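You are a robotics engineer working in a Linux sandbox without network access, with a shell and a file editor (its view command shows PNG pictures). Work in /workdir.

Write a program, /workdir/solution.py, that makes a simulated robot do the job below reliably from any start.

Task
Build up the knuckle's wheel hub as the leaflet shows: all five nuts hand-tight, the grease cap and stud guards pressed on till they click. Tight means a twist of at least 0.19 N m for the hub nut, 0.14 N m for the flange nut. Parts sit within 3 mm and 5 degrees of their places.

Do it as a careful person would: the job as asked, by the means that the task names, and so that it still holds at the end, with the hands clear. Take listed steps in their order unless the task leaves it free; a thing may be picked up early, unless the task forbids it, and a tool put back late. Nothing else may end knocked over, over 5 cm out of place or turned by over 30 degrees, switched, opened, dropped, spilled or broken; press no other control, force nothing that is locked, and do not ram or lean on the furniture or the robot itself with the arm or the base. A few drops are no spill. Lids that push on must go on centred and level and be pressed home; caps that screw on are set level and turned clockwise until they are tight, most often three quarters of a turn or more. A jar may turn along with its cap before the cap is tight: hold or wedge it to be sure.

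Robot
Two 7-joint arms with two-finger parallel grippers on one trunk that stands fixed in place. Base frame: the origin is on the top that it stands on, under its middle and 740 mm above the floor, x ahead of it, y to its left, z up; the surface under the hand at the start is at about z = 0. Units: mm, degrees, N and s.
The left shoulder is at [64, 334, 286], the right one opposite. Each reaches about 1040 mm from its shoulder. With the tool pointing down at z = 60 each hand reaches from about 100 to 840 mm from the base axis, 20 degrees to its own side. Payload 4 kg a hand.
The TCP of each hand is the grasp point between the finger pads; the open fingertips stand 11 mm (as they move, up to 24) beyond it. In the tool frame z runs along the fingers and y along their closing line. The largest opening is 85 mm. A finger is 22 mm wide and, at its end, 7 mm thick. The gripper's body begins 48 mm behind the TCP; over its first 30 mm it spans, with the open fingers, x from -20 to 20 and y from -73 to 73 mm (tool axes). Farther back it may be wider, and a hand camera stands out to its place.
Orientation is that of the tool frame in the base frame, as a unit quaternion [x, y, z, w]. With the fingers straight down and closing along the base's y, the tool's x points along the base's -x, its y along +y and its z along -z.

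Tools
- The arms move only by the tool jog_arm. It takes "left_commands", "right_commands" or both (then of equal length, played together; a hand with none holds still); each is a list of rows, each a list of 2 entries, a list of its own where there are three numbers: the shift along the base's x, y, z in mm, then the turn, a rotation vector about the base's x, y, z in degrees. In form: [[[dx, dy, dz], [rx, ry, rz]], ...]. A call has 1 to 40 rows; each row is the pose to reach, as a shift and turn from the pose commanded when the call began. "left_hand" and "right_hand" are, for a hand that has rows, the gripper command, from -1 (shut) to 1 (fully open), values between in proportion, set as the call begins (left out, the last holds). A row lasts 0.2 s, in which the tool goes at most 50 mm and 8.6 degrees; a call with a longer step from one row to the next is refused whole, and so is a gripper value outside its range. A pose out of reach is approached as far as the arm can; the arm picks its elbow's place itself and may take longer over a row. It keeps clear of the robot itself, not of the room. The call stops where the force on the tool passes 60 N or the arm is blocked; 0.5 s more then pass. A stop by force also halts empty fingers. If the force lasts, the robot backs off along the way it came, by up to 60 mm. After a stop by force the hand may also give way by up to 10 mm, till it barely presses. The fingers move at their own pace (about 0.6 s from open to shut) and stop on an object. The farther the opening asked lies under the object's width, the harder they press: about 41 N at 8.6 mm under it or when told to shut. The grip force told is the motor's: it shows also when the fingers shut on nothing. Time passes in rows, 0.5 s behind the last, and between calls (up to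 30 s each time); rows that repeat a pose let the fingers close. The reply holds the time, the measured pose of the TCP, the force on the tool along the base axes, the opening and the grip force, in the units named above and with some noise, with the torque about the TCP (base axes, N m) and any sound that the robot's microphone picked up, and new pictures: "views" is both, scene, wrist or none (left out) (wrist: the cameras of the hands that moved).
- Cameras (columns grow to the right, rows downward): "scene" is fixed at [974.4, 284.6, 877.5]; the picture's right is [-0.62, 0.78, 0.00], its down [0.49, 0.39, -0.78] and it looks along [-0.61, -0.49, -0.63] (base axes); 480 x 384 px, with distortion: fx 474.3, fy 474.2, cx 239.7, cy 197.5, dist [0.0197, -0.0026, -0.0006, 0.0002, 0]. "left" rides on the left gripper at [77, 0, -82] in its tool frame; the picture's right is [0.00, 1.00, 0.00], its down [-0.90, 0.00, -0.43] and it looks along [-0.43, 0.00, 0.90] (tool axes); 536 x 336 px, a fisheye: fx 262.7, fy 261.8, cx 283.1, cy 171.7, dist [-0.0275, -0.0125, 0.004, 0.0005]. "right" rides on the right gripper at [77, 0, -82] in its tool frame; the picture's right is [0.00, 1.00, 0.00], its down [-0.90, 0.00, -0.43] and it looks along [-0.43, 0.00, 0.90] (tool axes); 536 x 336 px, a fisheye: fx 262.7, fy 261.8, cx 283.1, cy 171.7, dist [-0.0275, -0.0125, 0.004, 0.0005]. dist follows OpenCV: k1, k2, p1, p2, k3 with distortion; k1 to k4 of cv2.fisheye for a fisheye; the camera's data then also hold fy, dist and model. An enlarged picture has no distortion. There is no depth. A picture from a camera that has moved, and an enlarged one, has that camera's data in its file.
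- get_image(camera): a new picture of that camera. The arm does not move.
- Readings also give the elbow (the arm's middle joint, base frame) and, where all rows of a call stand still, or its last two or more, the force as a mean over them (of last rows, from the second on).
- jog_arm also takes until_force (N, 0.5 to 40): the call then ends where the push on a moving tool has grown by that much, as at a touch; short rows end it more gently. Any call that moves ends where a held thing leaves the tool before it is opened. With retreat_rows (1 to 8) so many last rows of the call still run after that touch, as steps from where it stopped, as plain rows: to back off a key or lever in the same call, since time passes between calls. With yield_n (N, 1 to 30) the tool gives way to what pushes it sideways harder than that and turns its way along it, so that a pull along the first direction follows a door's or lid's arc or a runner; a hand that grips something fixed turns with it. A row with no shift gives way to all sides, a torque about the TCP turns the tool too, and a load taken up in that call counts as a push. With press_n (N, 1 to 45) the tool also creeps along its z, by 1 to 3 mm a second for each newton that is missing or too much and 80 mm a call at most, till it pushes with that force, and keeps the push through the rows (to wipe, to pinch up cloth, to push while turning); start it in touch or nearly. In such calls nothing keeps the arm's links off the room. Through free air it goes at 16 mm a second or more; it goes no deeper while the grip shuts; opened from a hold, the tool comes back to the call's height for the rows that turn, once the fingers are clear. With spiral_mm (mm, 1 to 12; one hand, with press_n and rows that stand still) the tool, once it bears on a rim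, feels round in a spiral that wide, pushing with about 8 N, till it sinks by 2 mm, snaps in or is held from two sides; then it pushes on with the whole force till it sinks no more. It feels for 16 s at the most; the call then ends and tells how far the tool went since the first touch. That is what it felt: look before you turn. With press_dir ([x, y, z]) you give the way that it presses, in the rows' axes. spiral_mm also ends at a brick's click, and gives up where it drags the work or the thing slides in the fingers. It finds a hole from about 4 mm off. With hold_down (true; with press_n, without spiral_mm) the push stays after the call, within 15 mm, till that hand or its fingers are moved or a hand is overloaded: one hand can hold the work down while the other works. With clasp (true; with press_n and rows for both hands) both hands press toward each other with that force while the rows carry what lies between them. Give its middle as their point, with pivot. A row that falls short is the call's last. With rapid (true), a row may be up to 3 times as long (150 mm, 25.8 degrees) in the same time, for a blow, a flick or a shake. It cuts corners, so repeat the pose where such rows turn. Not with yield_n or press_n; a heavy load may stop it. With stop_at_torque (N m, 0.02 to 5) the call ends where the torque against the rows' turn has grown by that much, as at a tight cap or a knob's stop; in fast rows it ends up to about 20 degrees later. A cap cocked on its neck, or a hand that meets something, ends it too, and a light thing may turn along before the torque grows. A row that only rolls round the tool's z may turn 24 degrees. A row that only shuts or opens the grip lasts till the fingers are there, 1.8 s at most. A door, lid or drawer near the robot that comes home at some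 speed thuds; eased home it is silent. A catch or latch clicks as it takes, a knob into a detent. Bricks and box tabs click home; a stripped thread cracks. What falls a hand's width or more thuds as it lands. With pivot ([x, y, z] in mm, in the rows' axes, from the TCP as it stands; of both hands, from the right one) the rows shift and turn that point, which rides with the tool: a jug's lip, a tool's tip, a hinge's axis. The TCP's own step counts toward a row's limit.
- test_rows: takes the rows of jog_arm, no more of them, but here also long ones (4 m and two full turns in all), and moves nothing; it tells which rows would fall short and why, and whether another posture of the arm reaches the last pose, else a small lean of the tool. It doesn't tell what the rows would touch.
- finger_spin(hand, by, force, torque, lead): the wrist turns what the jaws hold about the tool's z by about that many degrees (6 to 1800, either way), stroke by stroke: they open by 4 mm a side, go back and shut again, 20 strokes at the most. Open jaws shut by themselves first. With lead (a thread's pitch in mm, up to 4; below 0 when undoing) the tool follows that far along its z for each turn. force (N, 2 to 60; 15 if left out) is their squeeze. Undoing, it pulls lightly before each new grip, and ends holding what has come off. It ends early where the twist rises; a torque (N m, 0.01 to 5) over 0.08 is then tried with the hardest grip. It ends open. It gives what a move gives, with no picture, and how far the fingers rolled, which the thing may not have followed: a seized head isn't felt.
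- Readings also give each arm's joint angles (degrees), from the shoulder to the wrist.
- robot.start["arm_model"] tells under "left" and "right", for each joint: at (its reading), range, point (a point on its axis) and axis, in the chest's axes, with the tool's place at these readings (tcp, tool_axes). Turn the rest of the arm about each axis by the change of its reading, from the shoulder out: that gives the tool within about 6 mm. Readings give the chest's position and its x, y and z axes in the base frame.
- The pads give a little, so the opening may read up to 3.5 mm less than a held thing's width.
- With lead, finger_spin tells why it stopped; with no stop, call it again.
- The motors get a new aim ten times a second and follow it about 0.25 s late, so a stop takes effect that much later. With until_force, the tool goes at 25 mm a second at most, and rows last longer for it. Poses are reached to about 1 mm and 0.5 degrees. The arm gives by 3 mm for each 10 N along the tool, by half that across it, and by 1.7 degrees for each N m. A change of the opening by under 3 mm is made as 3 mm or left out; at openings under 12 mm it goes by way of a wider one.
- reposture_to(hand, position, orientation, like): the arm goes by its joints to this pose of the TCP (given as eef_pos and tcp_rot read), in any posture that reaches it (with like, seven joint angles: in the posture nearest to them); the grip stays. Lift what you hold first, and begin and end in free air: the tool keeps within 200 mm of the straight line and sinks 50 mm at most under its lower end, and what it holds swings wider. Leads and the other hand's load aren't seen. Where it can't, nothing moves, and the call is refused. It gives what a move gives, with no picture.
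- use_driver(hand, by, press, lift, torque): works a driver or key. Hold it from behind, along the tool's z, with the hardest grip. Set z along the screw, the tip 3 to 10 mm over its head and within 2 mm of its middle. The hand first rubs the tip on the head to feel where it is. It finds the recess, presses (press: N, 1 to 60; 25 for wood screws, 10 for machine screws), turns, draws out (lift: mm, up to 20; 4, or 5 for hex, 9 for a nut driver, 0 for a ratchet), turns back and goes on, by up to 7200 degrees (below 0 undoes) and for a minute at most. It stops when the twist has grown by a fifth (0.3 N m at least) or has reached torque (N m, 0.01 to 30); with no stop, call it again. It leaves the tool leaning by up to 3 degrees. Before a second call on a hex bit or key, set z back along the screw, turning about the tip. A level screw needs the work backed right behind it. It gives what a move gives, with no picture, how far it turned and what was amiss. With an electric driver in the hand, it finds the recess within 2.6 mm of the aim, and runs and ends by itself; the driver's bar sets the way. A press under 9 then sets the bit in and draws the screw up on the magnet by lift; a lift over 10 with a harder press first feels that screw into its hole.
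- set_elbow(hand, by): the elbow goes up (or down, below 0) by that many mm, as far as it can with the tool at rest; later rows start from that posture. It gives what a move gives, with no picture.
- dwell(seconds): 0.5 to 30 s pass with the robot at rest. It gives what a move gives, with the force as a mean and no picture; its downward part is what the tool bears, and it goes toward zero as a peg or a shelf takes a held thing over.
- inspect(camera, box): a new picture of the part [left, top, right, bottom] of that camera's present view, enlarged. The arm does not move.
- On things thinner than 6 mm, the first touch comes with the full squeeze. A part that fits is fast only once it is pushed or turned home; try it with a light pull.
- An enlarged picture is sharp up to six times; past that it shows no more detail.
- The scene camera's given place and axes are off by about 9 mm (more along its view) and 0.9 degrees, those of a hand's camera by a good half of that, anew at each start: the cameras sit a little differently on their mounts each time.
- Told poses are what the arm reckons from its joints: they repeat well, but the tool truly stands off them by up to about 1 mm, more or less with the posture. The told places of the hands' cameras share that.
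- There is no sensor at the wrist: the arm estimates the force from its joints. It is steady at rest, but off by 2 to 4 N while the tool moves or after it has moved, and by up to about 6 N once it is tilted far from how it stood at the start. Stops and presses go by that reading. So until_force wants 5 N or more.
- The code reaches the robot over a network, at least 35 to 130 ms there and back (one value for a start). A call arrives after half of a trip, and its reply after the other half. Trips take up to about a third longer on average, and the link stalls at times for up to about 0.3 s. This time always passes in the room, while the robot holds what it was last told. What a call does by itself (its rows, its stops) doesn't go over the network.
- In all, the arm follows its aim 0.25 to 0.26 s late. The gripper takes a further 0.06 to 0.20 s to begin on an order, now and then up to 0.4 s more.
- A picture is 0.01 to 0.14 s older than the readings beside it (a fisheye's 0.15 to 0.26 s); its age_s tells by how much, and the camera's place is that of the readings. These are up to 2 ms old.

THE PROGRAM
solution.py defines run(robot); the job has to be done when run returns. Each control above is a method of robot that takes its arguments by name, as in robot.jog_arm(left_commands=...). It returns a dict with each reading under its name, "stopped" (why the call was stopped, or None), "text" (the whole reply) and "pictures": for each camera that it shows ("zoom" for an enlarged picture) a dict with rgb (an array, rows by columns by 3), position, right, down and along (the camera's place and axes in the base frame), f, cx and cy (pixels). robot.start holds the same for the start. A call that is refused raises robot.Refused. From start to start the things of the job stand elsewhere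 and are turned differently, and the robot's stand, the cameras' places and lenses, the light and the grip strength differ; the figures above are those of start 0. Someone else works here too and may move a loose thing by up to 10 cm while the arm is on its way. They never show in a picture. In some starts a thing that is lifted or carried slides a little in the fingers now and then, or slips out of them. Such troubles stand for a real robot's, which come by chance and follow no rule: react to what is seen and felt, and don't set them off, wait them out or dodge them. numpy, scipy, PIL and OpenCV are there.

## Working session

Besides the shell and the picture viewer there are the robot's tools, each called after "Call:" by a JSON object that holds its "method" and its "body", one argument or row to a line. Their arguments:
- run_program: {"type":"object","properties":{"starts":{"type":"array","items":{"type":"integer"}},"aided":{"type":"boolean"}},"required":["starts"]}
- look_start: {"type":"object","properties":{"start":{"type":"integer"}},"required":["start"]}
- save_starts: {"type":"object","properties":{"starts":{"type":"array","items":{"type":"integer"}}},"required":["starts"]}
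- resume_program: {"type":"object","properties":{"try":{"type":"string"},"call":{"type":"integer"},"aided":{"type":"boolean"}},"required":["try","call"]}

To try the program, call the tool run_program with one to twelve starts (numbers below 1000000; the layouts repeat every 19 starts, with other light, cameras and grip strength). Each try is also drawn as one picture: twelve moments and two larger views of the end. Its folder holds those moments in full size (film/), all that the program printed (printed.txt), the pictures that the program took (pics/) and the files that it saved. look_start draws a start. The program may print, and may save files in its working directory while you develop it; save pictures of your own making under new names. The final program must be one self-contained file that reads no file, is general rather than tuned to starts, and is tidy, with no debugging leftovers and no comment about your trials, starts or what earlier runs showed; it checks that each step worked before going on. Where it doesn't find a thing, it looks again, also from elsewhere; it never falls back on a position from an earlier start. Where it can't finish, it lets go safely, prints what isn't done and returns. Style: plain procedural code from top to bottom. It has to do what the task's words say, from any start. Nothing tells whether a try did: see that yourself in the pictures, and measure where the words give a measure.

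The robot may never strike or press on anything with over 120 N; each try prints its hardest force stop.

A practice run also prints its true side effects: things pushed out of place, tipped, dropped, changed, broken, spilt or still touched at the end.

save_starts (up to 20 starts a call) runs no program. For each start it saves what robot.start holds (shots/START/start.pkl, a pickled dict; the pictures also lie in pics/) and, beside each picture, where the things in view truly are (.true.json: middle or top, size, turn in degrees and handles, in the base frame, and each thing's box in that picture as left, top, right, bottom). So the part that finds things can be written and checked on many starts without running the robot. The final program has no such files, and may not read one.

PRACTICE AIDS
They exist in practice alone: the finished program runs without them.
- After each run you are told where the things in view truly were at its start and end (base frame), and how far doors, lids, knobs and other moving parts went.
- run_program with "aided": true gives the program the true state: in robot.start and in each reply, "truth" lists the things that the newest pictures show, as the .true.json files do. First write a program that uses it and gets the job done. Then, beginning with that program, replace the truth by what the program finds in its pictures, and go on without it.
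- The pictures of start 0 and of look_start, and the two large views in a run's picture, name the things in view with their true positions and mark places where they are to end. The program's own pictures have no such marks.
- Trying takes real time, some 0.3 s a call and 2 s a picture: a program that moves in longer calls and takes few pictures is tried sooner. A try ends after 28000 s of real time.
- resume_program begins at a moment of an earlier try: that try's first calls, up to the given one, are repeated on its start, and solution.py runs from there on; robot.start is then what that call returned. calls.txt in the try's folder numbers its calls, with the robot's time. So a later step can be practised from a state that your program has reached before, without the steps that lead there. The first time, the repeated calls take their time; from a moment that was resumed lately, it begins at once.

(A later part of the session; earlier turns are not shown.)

Call:
{"method": "run_program", "body": {
  "starts": [140,141,142,143,144,145,146,147,148,149,150,151],
  "aided": true
}}

```text
start 140: the program ran to its end; ended at 2077 s after 577 calls; force stops 0; side effects: none; picture: runs/033_start140/film.png
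truly, at the start (base frame, mm): splash shield middle [307.0, -697.0, 8.0], turned 30.0 degrees; bearing unit middle [235.0, -472.0, 24.0], turned 32.0 degrees; grease seal middle [366.0, -509.0, 4.0], turned 168.0 degrees; wheel hub middle [108.0, -138.0, 38.0], turned 58.0 degrees; hub washer middle [215.0, 85.0, 14.0], turned 90.0 degrees; guide bush middle [462.0, -317.0, 15.0], turned 97.0 degrees; guide bush middle [256.0, -128.0, 15.0], turned 103.0 degrees; speed sensor middle [486.0, 11.0, 19.0], turned 171.0 degrees; flange nut middle [457.0, -402.0, 7.0], turned 164.0 degrees; flange nut middle [437.0, -104.0, 7.0], turned -48.0 degrees; flange nut middle [461.0, -245.0, 7.0], turned -146.0 degrees; flange nut middle [374.0, -153.0, 7.0], turned 106.0 degrees; hub nut middle [402.0, 160.0, 7.0], turned -145.0 degrees; grease cap middle [144.0, 5.0, 12.0], turned -1.0 degrees; stud guard middle [248.0, 9.0, 13.0], turned 66.0 degrees; stud guard middle [469.0, -189.0, 13.0], turned -15.0 degrees
truly, at the end (base frame, mm): splash shield middle [299.0, -315.0, 237.0], turned 90.0 degrees; bearing unit middle [315.0, -300.0, 231.0], turned 90.0 degrees; grease seal middle [315.0, -300.0, 255.0], turned -162.0 degrees; wheel hub middle [-132.0, -199.0, 34.0], turned 67.0 degrees; hub washer middle [215.0, 85.0, 14.0], turned 90.0 degrees; guide bush middle [405.0, -234.0, 220.0], turned 97.0 degrees; guide bush middle [283.0, -144.0, 15.0], turned 96.0 degrees; speed sensor middle [274.0, -213.0, 237.0], turned -121.0 degrees; flange nut middle [400.0, -382.0, 7.0], turned -117.0 degrees; flange nut middle [351.0, -257.0, 243.0], turned -98.0 degrees; flange nut middle [461.0, -222.0, 7.0], turned -129.0 degrees; flange nut middle [279.0, -343.0, 243.0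], turned 105.0 degrees; hub nut middle [402.0, 160.0, 7.0], turned -145.0 degrees; grease cap middle [144.0, 5.0, 12.0], turned -1.0 degrees; stud guard middle [248.0, 9.0, 13.0], turned 66.0 degrees; stud guard middle [469.0, -189.0, 13.0], turned -15.0 degrees
SKIPPED hub no hub is to be seen
or world['spare']==0: raise Skip(str(e))
                                                    ^^^^^^^^^^^^^^^^^^
<run_path>.Skip: no hub is to be seen

failed in step hub 2075.7

start 141: the program ran to its end; ended at 874 s after 314 calls; force stops 0; side effects: kh sensor is still touched; picture: runs/033_start141/film.png
truly, at the start (base frame, mm): splash shield middle [173.0, -528.0, 8.0], turned 146.0 degrees; bearing unit middle [433.0, -414.0, 24.0], turned -72.0 degrees; grease seal middle [447.0, -559.0, 4.0], turned -64.0 degrees; wheel hub middle [263.0, -30.0, 38.0], turned -52.0 degrees; hub washer middle [215.0, 135.0, 14.0], turned 90.0 degrees; guide bush middle [293.0, 166.0, 15.0], turned -140.0 degrees; guide bush middle [381.0, 142.0, 15.0], turned -5.0 degrees; speed sensor middle [183.0, -275.0, 29.0], turned -55.0 degrees; flange nut middle [391.0, 42.0, 7.0], turned 24.0 degrees; flange nut middle [469.0, -208.0, 7.0], turned -61.0 degrees; flange nut middle [459.0, -138.0, 7.0], turned -115.0 degrees; flange nut middle [470.0, 134.0, 7.0], turned -114.0 degrees; hub nut middle [97.0, 236.0, 7.0], turned 171.0 degrees; grease cap middle [381.0, 254.0, 12.0], turned -72.0 degrees; stud guard middle [56.0, -101.0, 13.0], turned -89.0 degrees; stud guard middle [450.0, 10.0, 13.0], turned -96.0 degrees
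truly, at the end (base frame, mm): splash shield middle [94.0, -541.0, 8.0], turned 172.0 degrees; bearing unit middle [433.0, -414.0, 24.0], turned -72.0 degrees; grease seal middle [447.0, -559.0, 4.0], turned -64.0 degrees; wheel hub middle [263.0, -30.0, 38.0], turned -52.0 degrees; hub washer middle [215.0, 135.0, 14.0], turned 90.0 degrees; guide bush middle [361.0, 64.0, 9.0], turned -154.0 degrees; guide bush middle [405.0, -184.0, 220.0], turned -33.0 degrees; speed sensor middle [205.0, 537.0, 412.0], turned 56.0 degrees; flange nut middle [391.0, 42.0, 7.0], turned 24.0 degrees; flange nut middle [469.0, -208.0, 7.0], turned -61.0 degrees; flange nut middle [459.0, -138.0, 7.0], turned -115.0 degrees; flange nut middle [470.0, 134.0, 7.0], turned -114.0 degrees; hub nut middle [97.0, 236.0, 7.0], turned 171.0 degrees; grease cap middle [381.0, 254.0, 12.0], turned -72.0 degrees; stud guard middle [56.0, -101.0, 13.0], turned -89.0 degrees; stud guard middle [450.0, 10.0, 13.0], turned -96.0 degrees
SKIPPED sensor the sensor could not be fitted
SKIPPED shield no shield is to be seen
world['spare']==0: raise Skip(str(e))
                                                    ^^^^^^^^^^^^^^^^^^
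<run_path>.Skip: no shield is to be seen

failed in step shield 869.5

start 142: the program ran to its end; ended at 2574 s after 786 calls; force stops 0; side effects: kh hub on the floor; picture: runs/033_start142/film.png
truly, at the start (base frame, mm): splash shield middle [159.0, -603.0, 8.0], turned -69.0 degrees; bearing unit middle [438.0, -487.0, 24.0], turned 114.0 degrees; grease seal middle [407.0, -620.0, 4.0], turned -104.0 degrees; wheel hub middle [226.0, -140.0, 36.0], turned 22.0 degrees; hub washer middle [215.0, 85.0, 14.0], turned 90.0 degrees; guide bush middle [475.0, -77.0, 15.0], turned 52.0 degrees; guide bush middle [57.0, -239.0, 15.0], turned -178.0 degrees; speed sensor middle [173.0, -221.0, 29.0], turned -165.0 degrees; flange nut middle [403.0, 5.0, 7.0], turned 91.0 degrees; flange nut middle [25.0, -141.0, 7.0], turned 38.0 degrees; flange nut middle [414.0, -274.0, 7.0], turned -102.0 degrees; flange nut middle [425.0, -53.0, 7.0], turned 155.0 degrees; hub nut middle [302.0, 193.0, 7.0], turned -173.0 degrees; grease cap middle [307.0, 89.0, 12.0], turned -57.0 degrees; stud guard middle [388.0, 126.0, 13.0], turned 44.0 degrees; stud guard middle [431.0, -233.0, 13.0], turned -82.0 degrees
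truly, at the end (base frame, mm): splash shield middle [299.0, -315.0, 237.0], turned 90.0 degrees; bearing unit middle [315.0, -300.0, 231.0], turned 90.0 degrees; grease seal middle [326.0, -357.0, 245.0], turned -76.0 degrees; wheel hub middle [1647.0, 233.0, -706.0], turned -11.0 degrees; hub washer middle [215.0, 85.0, 14.0], turned 90.0 degrees; guide bush middle [405.0, -234.0, 220.0], turned 39.0 degrees; guide bush middle [57.0, -239.0, 15.0], turned -178.0 degrees; speed sensor middle [274.0, -213.0, 237.0], turned -165.0 degrees; flange nut middle [403.0, 5.0, 7.0], turned 91.0 degrees; flange nut middle [351.0, -257.0, 243.0], turned -14.0 degrees; flange nut middle [439.0, -279.0, 7.0], turned -105.0 degrees; flange nut middle [279.0, -343.0, 243.0], turned 64.0 degrees; hub nut middle [302.0, 193.0, 7.0], turned -173.0 degrees; grease cap middle [307.0, 89.0, 12.0], turned -57.0 degrees; stud guard middle [388.0, 126.0, 13.0], turned 44.0 degrees; stud guard middle [431.0, -233.0, 13.0], turned -82.0 degrees
SKIPPED seal there is no way to grasp the seal
ct
    if time.time()-T0>CAP: raise Late('wall time is up')
                           ^^^^^^^^^^^^^^^^^^^^^^^^^^^^^
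<run_path>.Late: wall time is up

failed in step hub 2543.4

start 143: the program ran to its end; ended at 1007 s after 385 calls; force stops 0; side effects: none; picture: runs/033_start143/film.png
truly, at the start (base frame, mm): splash shield middle [220.0, -582.0, 8.0], turned 29.0 degrees; bearing unit middle [421.0, -583.0, 24.0], turned 146.0 degrees; grease seal middle [263.0, -753.0, 4.0], turned 73.0 degrees; wheel hub middle [163.0, -148.0, 38.0], turned -6.0 degrees; hub washer middle [215.0, 85.0, 14.0], turned 90.0 degrees; guide bush middle [270.0, 35.0, 15.0], turned 25.0 degrees; guide bush middle [458.0, 30.0, 15.0], turned -90.0 degrees; speed sensor middle [211.0, 52.0, 19.0], turned 73.0 degrees; flange nut middle [70.0, -87.0, 7.0], turned -137.0 degrees; flange nut middle [287.0, -54.0, 7.0], turned 28.0 degrees; flange nut middle [396.0, 14.0, 7.0], turned 155.0 degrees; flange nut middle [460.0, -291.0, 7.0], turned 53.0 degrees; hub nut middle [320.0, 222.0, 7.0], turned 129.0 degrees; grease cap middle [420.0, -142.0, 12.0], turned -161.0 degrees; stud guard middle [378.0, 238.0, 13.0], turned 75.0 degrees; stud guard middle [297.0, 100.0, 13.0], turned 67.0 degrees
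truly, at the end (base frame, mm): splash shield middle [299.0, -317.0, 242.0], turned 90.0 degrees; bearing unit middle [4.0, -556.0, 24.0], turned -2.0 degrees; grease seal middle [263.0, -753.0, 4.0], turned 73.0 degrees; wheel hub middle [235.0, 214.0, 38.0], turned -1.0 degrees; hub washer middle [215.0, 85.0, 14.0], turned 90.0 degrees; guide bush middle [320.0, -63.0, 41.0], turned 13.0 degrees; guide bush middle [405.0, -234.0, 220.0], turned -119.0 degrees; speed sensor middle [274.0, -213.0, 237.0], turned -59.0 degrees; flange nut middle [70.0, -87.0, 7.0], turned -137.0 degrees; flange nut middle [287.0, -54.0, 7.0], turned 28.0 degrees; flange nut middle [396.0, 14.0, 7.0], turned 155.0 degrees; flange nut middle [460.0, -291.0, 7.0], turned 53.0 degrees; hub nut middle [320.0, 222.0, 7.0], turned 129.0 degrees; grease cap middle [420.0, -142.0, 12.0], turned -161.0 degrees; stud guard middle [378.0, 238.0, 13.0], turned 75.0 degrees; stud guard middle [297.0, 100.0, 13.0], turned 67.0 degrees
SKIPPED bearing there is no way to grasp the bearing
]==0: raise Skip(str(e))
                                                    ^^^^^^^^^^^^^^^^^^
<run_path>.Skip: there is no way to grasp the bearing

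failed in step bearing 1000.5

start 144: the program ran to its end; ended at 993 s after 395 calls; force stops 0; side effects: kh guard3 on the floor; picture: runs/033_start144/film.png
truly, at the start (base frame, mm): splash shield middle [178.0, -582.0, 8.0], turned -83.0 degrees; bearing unit middle [375.0, -564.0, 24.0], turned -172.0 degrees; grease seal middle [416.0, -712.0, 4.0], turned -168.0 degrees; wheel hub middle [273.0, -127.0, 36.0], turned 49.0 degrees; hub washer middle [215.0, 85.0, 14.0], turned 90.0 degrees; guide bush middle [475.0, -37.0, 15.0], turned 87.0 degrees; guide bush middle [384.0, 8.0, 15.0], turned -15.0 degrees; speed sensor middle [267.0, -20.0, 8.0], turned 153.0 degrees; flange nut middle [105.0, -89.0, 7.0], turned 52.0 degrees; flange nut middle [365.0, 242.0, 7.0], turned 62.0 degrees; flange nut middle [288.0, 152.0, 7.0], turned -128.0 degrees; flange nut middle [286.0, 41.0, 7.0], turned 126.0 degrees; hub nut middle [195.0, 170.0, 7.0], turned -158.0 degrees; grease cap middle [412.0, 77.0, 12.0], turned -25.0 degrees; stud guard middle [459.0, -166.0, 13.0], turned -147.0 degrees; stud guard middle [421.0, -257.0, 13.0], turned -73.0 degrees
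truly, at the end (base frame, mm): splash shield middle [299.0, -317.0, 242.0], turned 90.0 degrees; bearing unit middle [183.0, -552.0, 24.0], turned 58.0 degrees; grease seal middle [416.0, -712.0, 4.0], turned -168.0 degrees; wheel hub middle [273.0, -127.0, 36.0], turned 49.0 degrees; hub washer middle [215.0, 85.0, 14.0], turned 90.0 degrees; guide bush middle [405.0, -234.0, 220.0], turned 75.0 degrees; guide bush middle [363.0, -42.0, 9.0], turned 50.0 degrees; speed sensor middle [-105.0, -165.0, 8.0], turned -57.0 degrees; flange nut middle [105.0, -89.0, 7.0], turned 52.0 degrees; flange nut middle [365.0, 242.0, 7.0], turned 62.0 degrees; flange nut middle [288.0, 152.0, 7.0], turned -128.0 degrees; flange nut middle [286.0, 41.0, 7.0], turned 126.0 degrees; hub nut middle [195.0, 170.0, 7.0], turned -158.0 degrees; grease cap middle [412.0, 77.0, 12.0], turned -25.0 degrees; stud guard middle [459.0, -166.0, 13.0], turned -147.0 degrees; stud guard middle [421.0, -257.0, 13.0], turned -73.0 degrees
SKIPPED sensor no sensor is to be seen
SKIPPED bearing there is no way to grasp the bearing
]==0: raise Skip(str(e))
                                                    ^^^^^^^^^^^^^^^^^^
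<run_path>.Skip: there is no way to grasp the bearing

failed in step bearing 987.7

start 145: the program ran to its end; ended at 2258 s after 641 calls; force stops 0; side effects: kh hub on the floor; picture: runs/033_start145/film.png
truly, at the start (base frame, mm): splash shield middle [225.0, -552.0, 8.0], turned 124.0 degrees; bearing unit middle [431.0, -491.0, 24.0], turned 41.0 degrees; grease seal middle [444.0, -682.0, 4.0], turned 132.0 degrees; wheel hub middle [219.0, 34.0, 34.0], turned 108.0 degrees; hub washer middle [215.0, 85.0, 14.0], turned 90.0 degrees; guide bush middle [354.0, -136.0, 15.0], turned 124.0 degrees; guide bush middle [144.0, 149.0, 15.0], turned -73.0 degrees; speed sensor middle [205.0, -283.0, 29.0], turned -10.0 degrees; flange nut middle [154.0, -113.0, 7.0], turned -106.0 degrees; flange nut middle [346.0, 178.0, 7.0], turned 4.0 degrees; flange nut middle [431.0, -367.0, 7.0], turned 138.0 degrees; flange nut middle [468.0, -273.0, 7.0], turned -92.0 degrees; hub nut middle [399.0, 77.0, 7.0], turned 106.0 degrees; grease cap middle [480.0, -108.0, 12.0], turned -148.0 degrees; stud guard middle [455.0, -196.0, 13.0], turned 44.0 degrees; stud guard middle [394.0, -185.0, 13.0], turned 124.0 degrees
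truly, at the end (base frame, mm): splash shield middle [299.0, -316.0, 237.0], turned 90.0 degrees; bearing unit middle [315.0, -300.0, 231.0], turned -90.0 degrees; grease seal middle [315.0, -301.0, 255.0], turned -109.0 degrees; wheel hub middle [1033.0, 457.0, -706.0], turned -11.0 degrees; hub washer middle [215.0, 85.0, 14.0], turned 90.0 degrees; guide bush middle [362.0, -69.0, 15.0], turned -136.0 degrees; guide bush middle [405.0, -234.0, 220.0], turned -133.0 degrees; speed sensor middle [274.0, -213.0, 237.0], turned 153.0 degrees; flange nut middle [165.0, -103.0, 7.0], turned -101.0 degrees; flange nut middle [346.0, 178.0, 7.0], turned 4.0 degrees; flange nut middle [351.0, -257.0, 243.0], turned 98.0 degrees; flange nut middle [279.0, -343.0, 243.0], turned -100.0 degrees; hub nut middle [399.0, 77.0, 7.0], turned 106.0 degrees; grease cap middle [480.0, -108.0, 12.0], turned -148.0 degrees; stud guard middle [455.0, -196.0, 13.0], turned 44.0 degrees; stud guard middle [394.0, -185.0, 13.0], turned 124.0 degrees
SKIPPED hub no hub is to be seen
or world['spare']==0: raise Skip(str(e))
                                                    ^^^^^^^^^^^^^^^^^^
<run_path>.Skip: no hub is to be seen

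failed in step hub 2245.0

start 146: the program ran to its end; ended at 1158 s after 398 calls; force stops 0; side effects: kh bearing on the floor; picture: runs/033_start146/film.png
truly, at the start (base frame, mm): splash shield middle [225.0, -696.0, 8.0], turned -62.0 degrees; bearing unit middle [435.0, -463.0, 24.0], turned 180.0 degrees; grease seal middle [417.0, -355.0, 4.0], turned -177.0 degrees; wheel hub middle [165.0, -96.0, 38.0], turned -60.0 degrees; hub washer middle [215.0, 85.0, 14.0], turned 90.0 degrees; guide bush middle [190.0, 12.0, 15.0], turned 7.0 degrees; guide bush middle [481.0, 33.0, 15.0], turned -176.0 degrees; speed sensor middle [392.0, -195.0, 19.0], turned -62.0 degrees; flange nut middle [277.0, 22.0, 7.0], turned -117.0 degrees; flange nut middle [483.0, -33.0, 7.0], turned -121.0 degrees; flange nut middle [119.0, 69.0, 7.0], turned -130.0 degrees; flange nut middle [381.0, 154.0, 7.0], turned -11.0 degrees; hub nut middle [381.0, -97.0, 7.0], turned 75.0 degrees; grease cap middle [422.0, 73.0, 12.0], turned 60.0 degrees; stud guard middle [323.0, -142.0, 13.0], turned -55.0 degrees; stud guard middle [424.0, -56.0, 13.0], turned 173.0 degrees
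truly, at the end (base frame, mm): splash shield middle [299.0, -316.0, 237.0], turned 89.0 degrees; bearing unit middle [906.0, 172.0, -716.0], turned 11.0 degrees; grease seal middle [417.0, -355.0, 4.0], turned -177.0 degrees; wheel hub middle [165.0, -96.0, 38.0], turned -60.0 degrees; hub washer middle [215.0, 85.0, 14.0], turned 90.0 degrees; guide bush middle [230.0, 1.0, 9.0], turned 42.0 degrees; guide bush middle [405.0, -234.0, 220.0], turned 154.0 degrees; speed sensor middle [274.0, -213.0, 237.0], turned -84.0 degrees; flange nut middle [277.0, 22.0, 7.0], turned -117.0 degrees; flange nut middle [483.0, -33.0, 7.0], turned -121.0 degrees; flange nut middle [119.0, 69.0, 7.0], turned -130.0 degrees; flange nut middle [381.0, 154.0, 7.0], turned -11.0 degrees; hub nut middle [286.0, 192.0, 7.0], turned 119.0 degrees; grease cap middle [422.0, 73.0, 12.0], turned 60.0 degrees; stud guard middle [323.0, -142.0, 13.0], turned -55.0 degrees; stud guard middle [424.0, -56.0, 13.0], turned 173.0 degrees
SKIPPED bearing no bearing is to be seen
orld['spare']==0: raise Skip(str(e))
                                                    ^^^^^^^^^^^^^^^^^^
<run_path>.Skip: no bearing is to be seen

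failed in step bearing 1148.2

start 147: the program ran to its end; ended at 2495 s after 953 calls; force stops 0; side effects: kh dome on the floor; picture: runs/033_start147/film.png
truly, at the start (base frame, mm): splash shield middle [218.0, -541.0, 8.0], turned -98.0 degrees; bearing unit middle [406.0, -541.0, 24.0], turned -67.0 degrees; grease seal middle [389.0, -731.0, 4.0], turned -132.0 degrees; wheel hub middle [205.0, -129.0, 38.0], turned 175.0 degrees; hub washer middle [215.0, 85.0, 14.0], turned 90.0 degrees; guide bush middle [193.0, 28.0, 15.0], turned 153.0 degrees; guide bush middle [149.0, 173.0, 15.0], turned -59.0 degrees; speed sensor middle [293.0, 80.0, 19.0], turned -6.0 degrees; flange nut middle [379.0, -77.0, 7.0], turned -164.0 degrees; flange nut middle [121.0, 21.0, 7.0], turned 89.0 degrees; flange nut middle [348.0, 170.0, 7.0], turned -138.0 degrees; flange nut middle [371.0, -155.0, 7.0], turned 31.0 degrees; hub nut middle [498.0, 21.0, 7.0], turned -1.0 degrees; grease cap middle [235.0, 225.0, 12.0], turned -11.0 degrees; stud guard middle [301.0, -142.0, 13.0], turned 95.0 degrees; stud guard middle [428.0, 1.0, 13.0], turned 12.0 degrees
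truly, at the end (base frame, mm): splash shield middle [300.0, -317.0, 237.0], turned 90.0 degrees; bearing unit middle [315.0, -300.0, 231.0], turned -91.0 degrees; grease seal middle [315.0, -300.0, 255.0], turned -36.0 degrees; wheel hub middle [315.0, -300.0, 250.0], turned 90.0 degrees; hub washer middle [315.0, -300.0, 277.0], turned 25.0 degrees; guide bush middle [289.0, -52.0, 9.0], turned 94.0 degrees; guide bush middle [405.0, -234.0, 220.0], turned -118.0 degrees; speed sensor middle [274.0, -213.0, 237.0], turned 26.0 degrees; flange nut middle [351.0, -257.0, 243.0], turned 141.0 degrees; flange nut middle [162.0, -67.0, 7.0], turned 40.0 degrees; flange nut middle [279.0, -343.0, 243.0], turned 152.0 degrees; flange nut middle [386.0, -131.0, 7.0], turned 66.0 degrees; hub nut middle [315.0, -300.0, 285.0], turned -105.0 degrees; grease cap middle [4734.0, -560.0, -718.0], turned 172.0 degrees; stud guard middle [293.0, -96.0, 9.0], turned 0.0 degrees; stud guard middle [280.0, -335.0, 278.0], turned 136.0 degrees
SKIPPED cap no cap is to be seen
finished at 2494.0 wall 4479

start 148: the program ran to its end; ended at 2405 s after 788 calls; force stops 0; side effects: none; picture: runs/033_start148/film.png
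truly, at the start (base frame, mm): splash shield middle [178.0, -684.0, 8.0], turned 35.0 degrees; bearing unit middle [336.0, -484.0, 24.0], turned -75.0 degrees; grease seal middle [422.0, -758.0, 4.0], turned -25.0 degrees; wheel hub middle [138.0, -89.0, 38.0], turned -155.0 degrees; hub washer middle [215.0, 85.0, 14.0], turned 90.0 degrees; guide bush middle [480.0, 24.0, 15.0], turned -107.0 degrees; guide bush middle [400.0, 4.0, 15.0], turned -130.0 degrees; speed sensor middle [329.0, 98.0, 19.0], turned 148.0 degrees; flange nut middle [405.0, 67.0, 7.0], turned 150.0 degrees; flange nut middle [129.0, 47.0, 7.0], turned -25.0 degrees; flange nut middle [401.0, -356.0, 7.0], turned -173.0 degrees; flange nut middle [462.0, 131.0, 7.0], turned -179.0 degrees; hub nut middle [460.0, -316.0, 7.0], turned 87.0 degrees; grease cap middle [429.0, 181.0, 12.0], turned 85.0 degrees; stud guard middle [135.0, 8.0, 13.0], turned 169.0 degrees; stud guard middle [360.0, -135.0, 13.0], turned -39.0 degrees
truly, at the end (base frame, mm): splash shield middle [299.0, -316.0, 237.0], turned 90.0 degrees; bearing unit middle [315.0, -300.0, 231.0], turned -90.0 degrees; grease seal middle [315.0, -300.0, 255.0], turned 35.0 degrees; wheel hub middle [315.0, -300.0, 250.0], turned 90.0 degrees; hub washer middle [311.0, -248.0, 236.0], turned -16.0 degrees; guide bush middle [405.0, -234.0, 220.0], turned -137.0 degrees; guide bush middle [420.0, -87.0, 9.0], turned -158.0 degrees; speed sensor middle [274.0, -213.0, 237.0], turned -49.0 degrees; flange nut middle [313.0, -157.0, 7.0], turned -45.0 degrees; flange nut middle [351.0, -257.0, 243.0], turned -115.0 degrees; flange nut middle [279.0, -343.0, 243.0], turned 140.0 degrees; flange nut middle [469.0, 145.0, 7.0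], turned 179.0 degrees; hub nut middle [460.0, -316.0, 7.0], turned 87.0 degrees; grease cap middle [429.0, 181.0, 12.0], turned 85.0 degrees; stud guard middle [135.0, 8.0, 13.0], turned 169.0 degrees; stud guard middle [367.0, -139.0, 13.0], turned -30.0 degrees
SKIPPED washer there is no way to grasp the washer
ct
    if time.time()-T0>CAP: raise Late('wall time is up')
                           ^^^^^^^^^^^^^^^^^^^^^^^^^^^^^
<run_path>.Late: wall time is up

failed in step washer 2373.4

start 149: the program ran to its end; ended at 3023 s after 1130 calls; force stops 1, the hardest at 60 N; side effects: kh guard1 on the floor; picture: runs/033_start149/film.png
truly, at the start (base frame, mm): splash shield middle [260.0, -685.0, 8.0], turned -95.0 degrees; bearing unit middle [407.0, -507.0, 24.0], turned 156.0 degrees; grease seal middle [436.0, -731.0, 4.0], turned 146.0 degrees; wheel hub middle [339.0, 187.0, 38.0], turned -108.0 degrees; hub washer middle [215.0, 85.0, 14.0], turned 90.0 degrees; guide bush middle [387.0, -84.0, 15.0], turned 91.0 degrees; guide bush middle [91.0, -59.0, 15.0], turned -142.0 degrees; speed sensor middle [200.0, 124.0, 19.0], turned -53.0 degrees; flange nut middle [347.0, 68.0, 7.0], turned -57.0 degrees; flange nut middle [159.0, -165.0, 7.0], turned -104.0 degrees; flange nut middle [374.0, -24.0, 7.0], turned 91.0 degrees; flange nut middle [431.0, -203.0, 7.0], turned -100.0 degrees; hub nut middle [143.0, -71.0, 7.0], turned -148.0 degrees; grease cap middle [251.0, -150.0, 12.0], turned -71.0 degrees; stud guard middle [477.0, -93.0, 13.0], turned 27.0 degrees; stud guard middle [448.0, -259.0, 13.0], turned -1.0 degrees
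truly, at the end (base frame, mm): splash shield middle [300.0, -315.0, 237.0], turned 90.0 degrees; bearing unit middle [315.0, -300.0, 231.0], turned -90.0 degrees; grease seal middle [315.0, -301.0, 255.0], turned -127.0 degrees; wheel hub middle [315.0, -300.0, 250.0], turned 180.0 degrees; hub washer middle [315.0, -300.0, 277.0], turned -49.0 degrees; guide bush middle [405.0, -234.0, 220.0], turned 60.0 degrees; guide bush middle [91.0, -59.0, 15.0], turned -142.0 degrees; speed sensor middle [274.0, -213.0, 237.0], turned -34.0 degrees; flange nut middle [279.0, -343.0, 243.0], turned -101.0 degrees; flange nut middle [159.0, -165.0, 7.0], turned -104.0 degrees; flange nut middle [351.0, -257.0, 243.0], turned 64.0 degrees; flange nut middle [387.0, -253.0, 224.0], turned -90.0 degrees; hub nut middle [315.0, -300.0, 285.0], turned 59.0 degrees; grease cap middle [315.0, -300.0, 288.0], turned -85.0 degrees; stud guard middle [283.0, -144.0, 9.0], turned -122.0 degrees; stud guard middle [255.0, -794.0, -731.0], turned 114.0 degrees
finished at 3021.7 wall 5370

start 150: the program ran to its end; ended at 2761 s after 877 calls; force stops 0; side effects: none; picture: runs/033_start150/film.png
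truly, at the start (base frame, mm): splash shield middle [193.0, -532.0, 8.0], turned 71.0 degrees; bearing unit middle [408.0, -519.0, 24.0], turned 20.0 degrees; grease seal middle [404.0, -687.0, 4.0], turned -125.0 degrees; wheel hub middle [145.0, 49.0, 38.0], turned 19.0 degrees; hub washer middle [215.0, 135.0, 14.0], turned 90.0 degrees; guide bush middle [101.0, -40.0, 15.0], turned 60.0 degrees; guide bush middle [180.0, -51.0, 15.0], turned -29.0 degrees; speed sensor middle [222.0, -75.0, 19.0], turned -49.0 degrees; flange nut middle [458.0, -86.0, 7.0], turned -158.0 degrees; flange nut middle [475.0, -270.0, 7.0], turned 136.0 degrees; flange nut middle [367.0, 107.0, 7.0], turned 113.0 degrees; flange nut middle [404.0, -201.0, 7.0], turned -133.0 degrees; hub nut middle [129.0, 185.0, 7.0], turned 112.0 degrees; grease cap middle [286.0, 261.0, 12.0], turned 146.0 degrees; stud guard middle [395.0, -47.0, 13.0], turned -81.0 degrees; stud guard middle [259.0, -61.0, 13.0], turned 180.0 degrees
truly, at the end (base frame, mm): splash shield middle [299.0, -265.0, 237.0], turned 90.0 degrees; bearing unit middle [315.0, -250.0, 231.0], turned 91.0 degrees; grease seal middle [315.0, -250.0, 255.0], turned 84.0 degrees; wheel hub middle [384.0, 190.0, 34.0], turned 150.0 degrees; hub washer middle [215.0, 135.0, 14.0], turned 90.0 degrees; guide bush middle [405.0, -184.0, 220.0], turned 87.0 degrees; guide bush middle [110.0, -115.0, 9.0], turned -46.0 degrees; speed sensor middle [274.0, -163.0, 237.0], turned -174.0 degrees; flange nut middle [409.0, -187.0, 9.0], turned 91.0 degrees; flange nut middle [279.0, -293.0, 243.0], turned 154.0 degrees; flange nut middle [351.0, -207.0, 243.0], turned 67.0 degrees; flange nut middle [410.0, -206.0, 7.0],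 turned -135.0 degrees; hub nut middle [129.0, 185.0, 7.0], turned 112.0 degrees; grease cap middle [293.0, 286.0, 12.0], turned 151.0 degrees; stud guard middle [395.0, -47.0, 13.0], turned -81.0 degrees; stud guard middle [261.0, -61.0, 13.0], turned -178.0 degrees
ct
    if time.time()-T0>CAP: raise Late('wall time is up')
                           ^^^^^^^^^^^^^^^^^^^^^^^^^^^^^
<run_path>.Late: wall time is up

failed in step hub 2761.4

start 151: the program ran to its end; ended at 2921 s after 1075 calls; force stops 0; side effects: none; picture: runs/033_start151/film.png
truly, at the start (base frame, mm): splash shield middle [246.0, -597.0, 8.0], turned -180.0 degrees; bearing unit middle [412.0, -616.0, 24.0], turned -169.0 degrees; grease seal middle [433.0, -471.0, 4.0], turned 35.0 degrees; wheel hub middle [81.0, -125.0, 38.0], turned -73.0 degrees; hub washer middle [215.0, 85.0, 14.0], turned 90.0 degrees; guide bush middle [282.0, 17.0, 15.0], turned -24.0 degrees; guide bush middle [171.0, 17.0, 15.0], turned -124.0 degrees; speed sensor middle [283.0, -36.0, 19.0], turned -68.0 degrees; flange nut middle [458.0, -329.0, 7.0], turned 135.0 degrees; flange nut middle [379.0, -46.0, 7.0], turned 167.0 degrees; flange nut middle [463.0, -248.0, 7.0], turned -121.0 degrees; flange nut middle [379.0, -161.0, 7.0], turned 75.0 degrees; hub nut middle [111.0, 58.0, 7.0], turned 141.0 degrees; grease cap middle [319.0, 132.0, 12.0], turned 112.0 degrees; stud guard middle [445.0, -134.0, 13.0], turned 149.0 degrees; stud guard middle [265.0, -166.0, 13.0], turned 111.0 degrees
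truly, at the end (base frame, mm): splash shield middle [299.0, -317.0, 237.0], turned 90.0 degrees; bearing unit middle [315.0, -300.0, 231.0], turned -90.0 degrees; grease seal middle [315.0, -300.0, 255.0], turned 10.0 degrees; wheel hub middle [315.0, -300.0, 250.0], turned 180.0 degrees; hub washer middle [313.0, -250.0, 236.0], turned 29.0 degrees; guide bush middle [405.0, -234.0, 220.0], turned -68.0 degrees; guide bush middle [214.0, 12.0, 9.0], turned -123.0 degrees; speed sensor middle [274.0, -213.0, 237.0], turned 105.0 degrees; flange nut middle [477.0, -335.0, 7.0], turned 131.0 degrees; flange nut middle [351.0, -257.0, 243.0], turned 125.0 degrees; flange nut middle [279.0, -343.0, 243.0], turned 153.0 degrees; flange nut middle [303.0, -140.0, 7.0], turned -133.0 degrees; hub nut middle [315.0, -300.0, 285.0], turned 59.0 degrees; grease cap middle [-100.0, -144.0, 12.0], turned -109.0 degrees; stud guard middle [350.0, -265.0, 278.0], turned 135.0 degrees; stud guard middle [265.0, -166.0, 13.0], turned 112.0 degrees
SKIPPED washer there is no way to grasp the washer
SKIPPED cap no cap is to be seen
ct
    if time.time()-T0>CAP: raise Late('wall time is up')
                           ^^^^^^^^^^^^^^^^^^^^^^^^^^^^^
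<run_path>.Late: wall time is up

failed in step guard 2890.2
```

```bash
cd /workdir; ls; ls runs | tail -20; wc -l src/*; cat dev/ev.sh; cat dev/tr.sh
```

```text
dev
pics
runs
shots
solution.py
src
start0
v
032_start105
032_start108
032_start109
032_start112
032_start133
032_start97
032_start98
032_start99
033_start140
033_start141
033_start142
033_start143
033_start144
033_start145
033_start146
033_start147
033_start148
033_start149
033_start150
033_start151
   28 src/00_head.py
   56 src/02_frames.py
  127 src/05_shapes.py
  133 src/07_models.py
  199 src/10_motion.py
  176 src/20_camera.py
   64 src/30_knuckle.py
  262 src/35_finding.py
  285 src/40_planning.py
  483 src/50_steps.py
   23 src/60_run.py
 1836 total
#!/bin/bash
# ev.sh run... : events per step
for r in "$@"; do echo "== $r"; python3 - /workdir/runs/$r/trace.txt <<'PY'
import sys,re
out=[];cur=None
for l in open(sys.argv[1]):
    m=re.match(r'=== step (\d+) call (\d+) wall \d+ ?(.*)',l)
    if m: cur=[f'{m[1]} {m[3]} @{m[2]}:']; out.append(cur); continue
    if cur is None:
        cur=['prep']; out.append(cur)
    if 'PICK' in l: cur.append('p')
    if l.startswith('Going on'):
        t=l.split(': ',1)[1].strip()
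        cur.append('SLIP' if 'left the tool' in t else '['+re.sub(r'the (bush|sensor|shield|bearing|flange nut|seal|hub nut|hub|washer|cap|guard) ?','',t)[:42]+']')
    if 'REFUSED' in l: cur.append('REFUSED')
    if 'thud' in l: cur.append('thud')
    if 'spiral' in l: cur.append('s')
    if re.match(r'\d+ jog_ar L',l) and 'L' not in cur[-1:]: cur.append('L')
    if 'ONSEAT' in l:
        m=re.search(r'array\(\[(.*)\]\)\) q (.*)',l); cur.append('('+','.join(x.strip() for x in m[1].split(','))+')' if m else '(none)')
for c in out:
    if len(c)>3 or (len(c)==3 and c[1]!='p'): print('  ',' '.join(c)[:600])
PY
done
#!/bin/bash
# tr.sh run [from-pattern] [to-pattern]
sed -n "/${2:-.}/,/${3:-NEVER}/p" /workdir/runs/$1/trace.txt | grep -v "^ .*File\|^  *[~^]" | sed "s/the force on the tool changed by as much as was asked.*/FORCE/; s/ (right hand)//; s/'right_hand'/rh/; s/jog_ar/j/; s/  */ /g; s/\[ /[/g; s/ \]/]/g" | cut -c1-190
```

```bash
cd /workdir; dev/ev.sh 033_start141 | cut -c1-220 | tail -60
```

```text
== 033_start141
   0 bush @68: p thud SLIP (none) p s (1.,0.9,0.6)
   1 sensor @115: p thud SLIP (none) (none) L [there is no room to set down] [there is no room to set down] [there is no room to set down] [there is no room to set down]
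   2 shield @163: L p thud SLIP (none)
```

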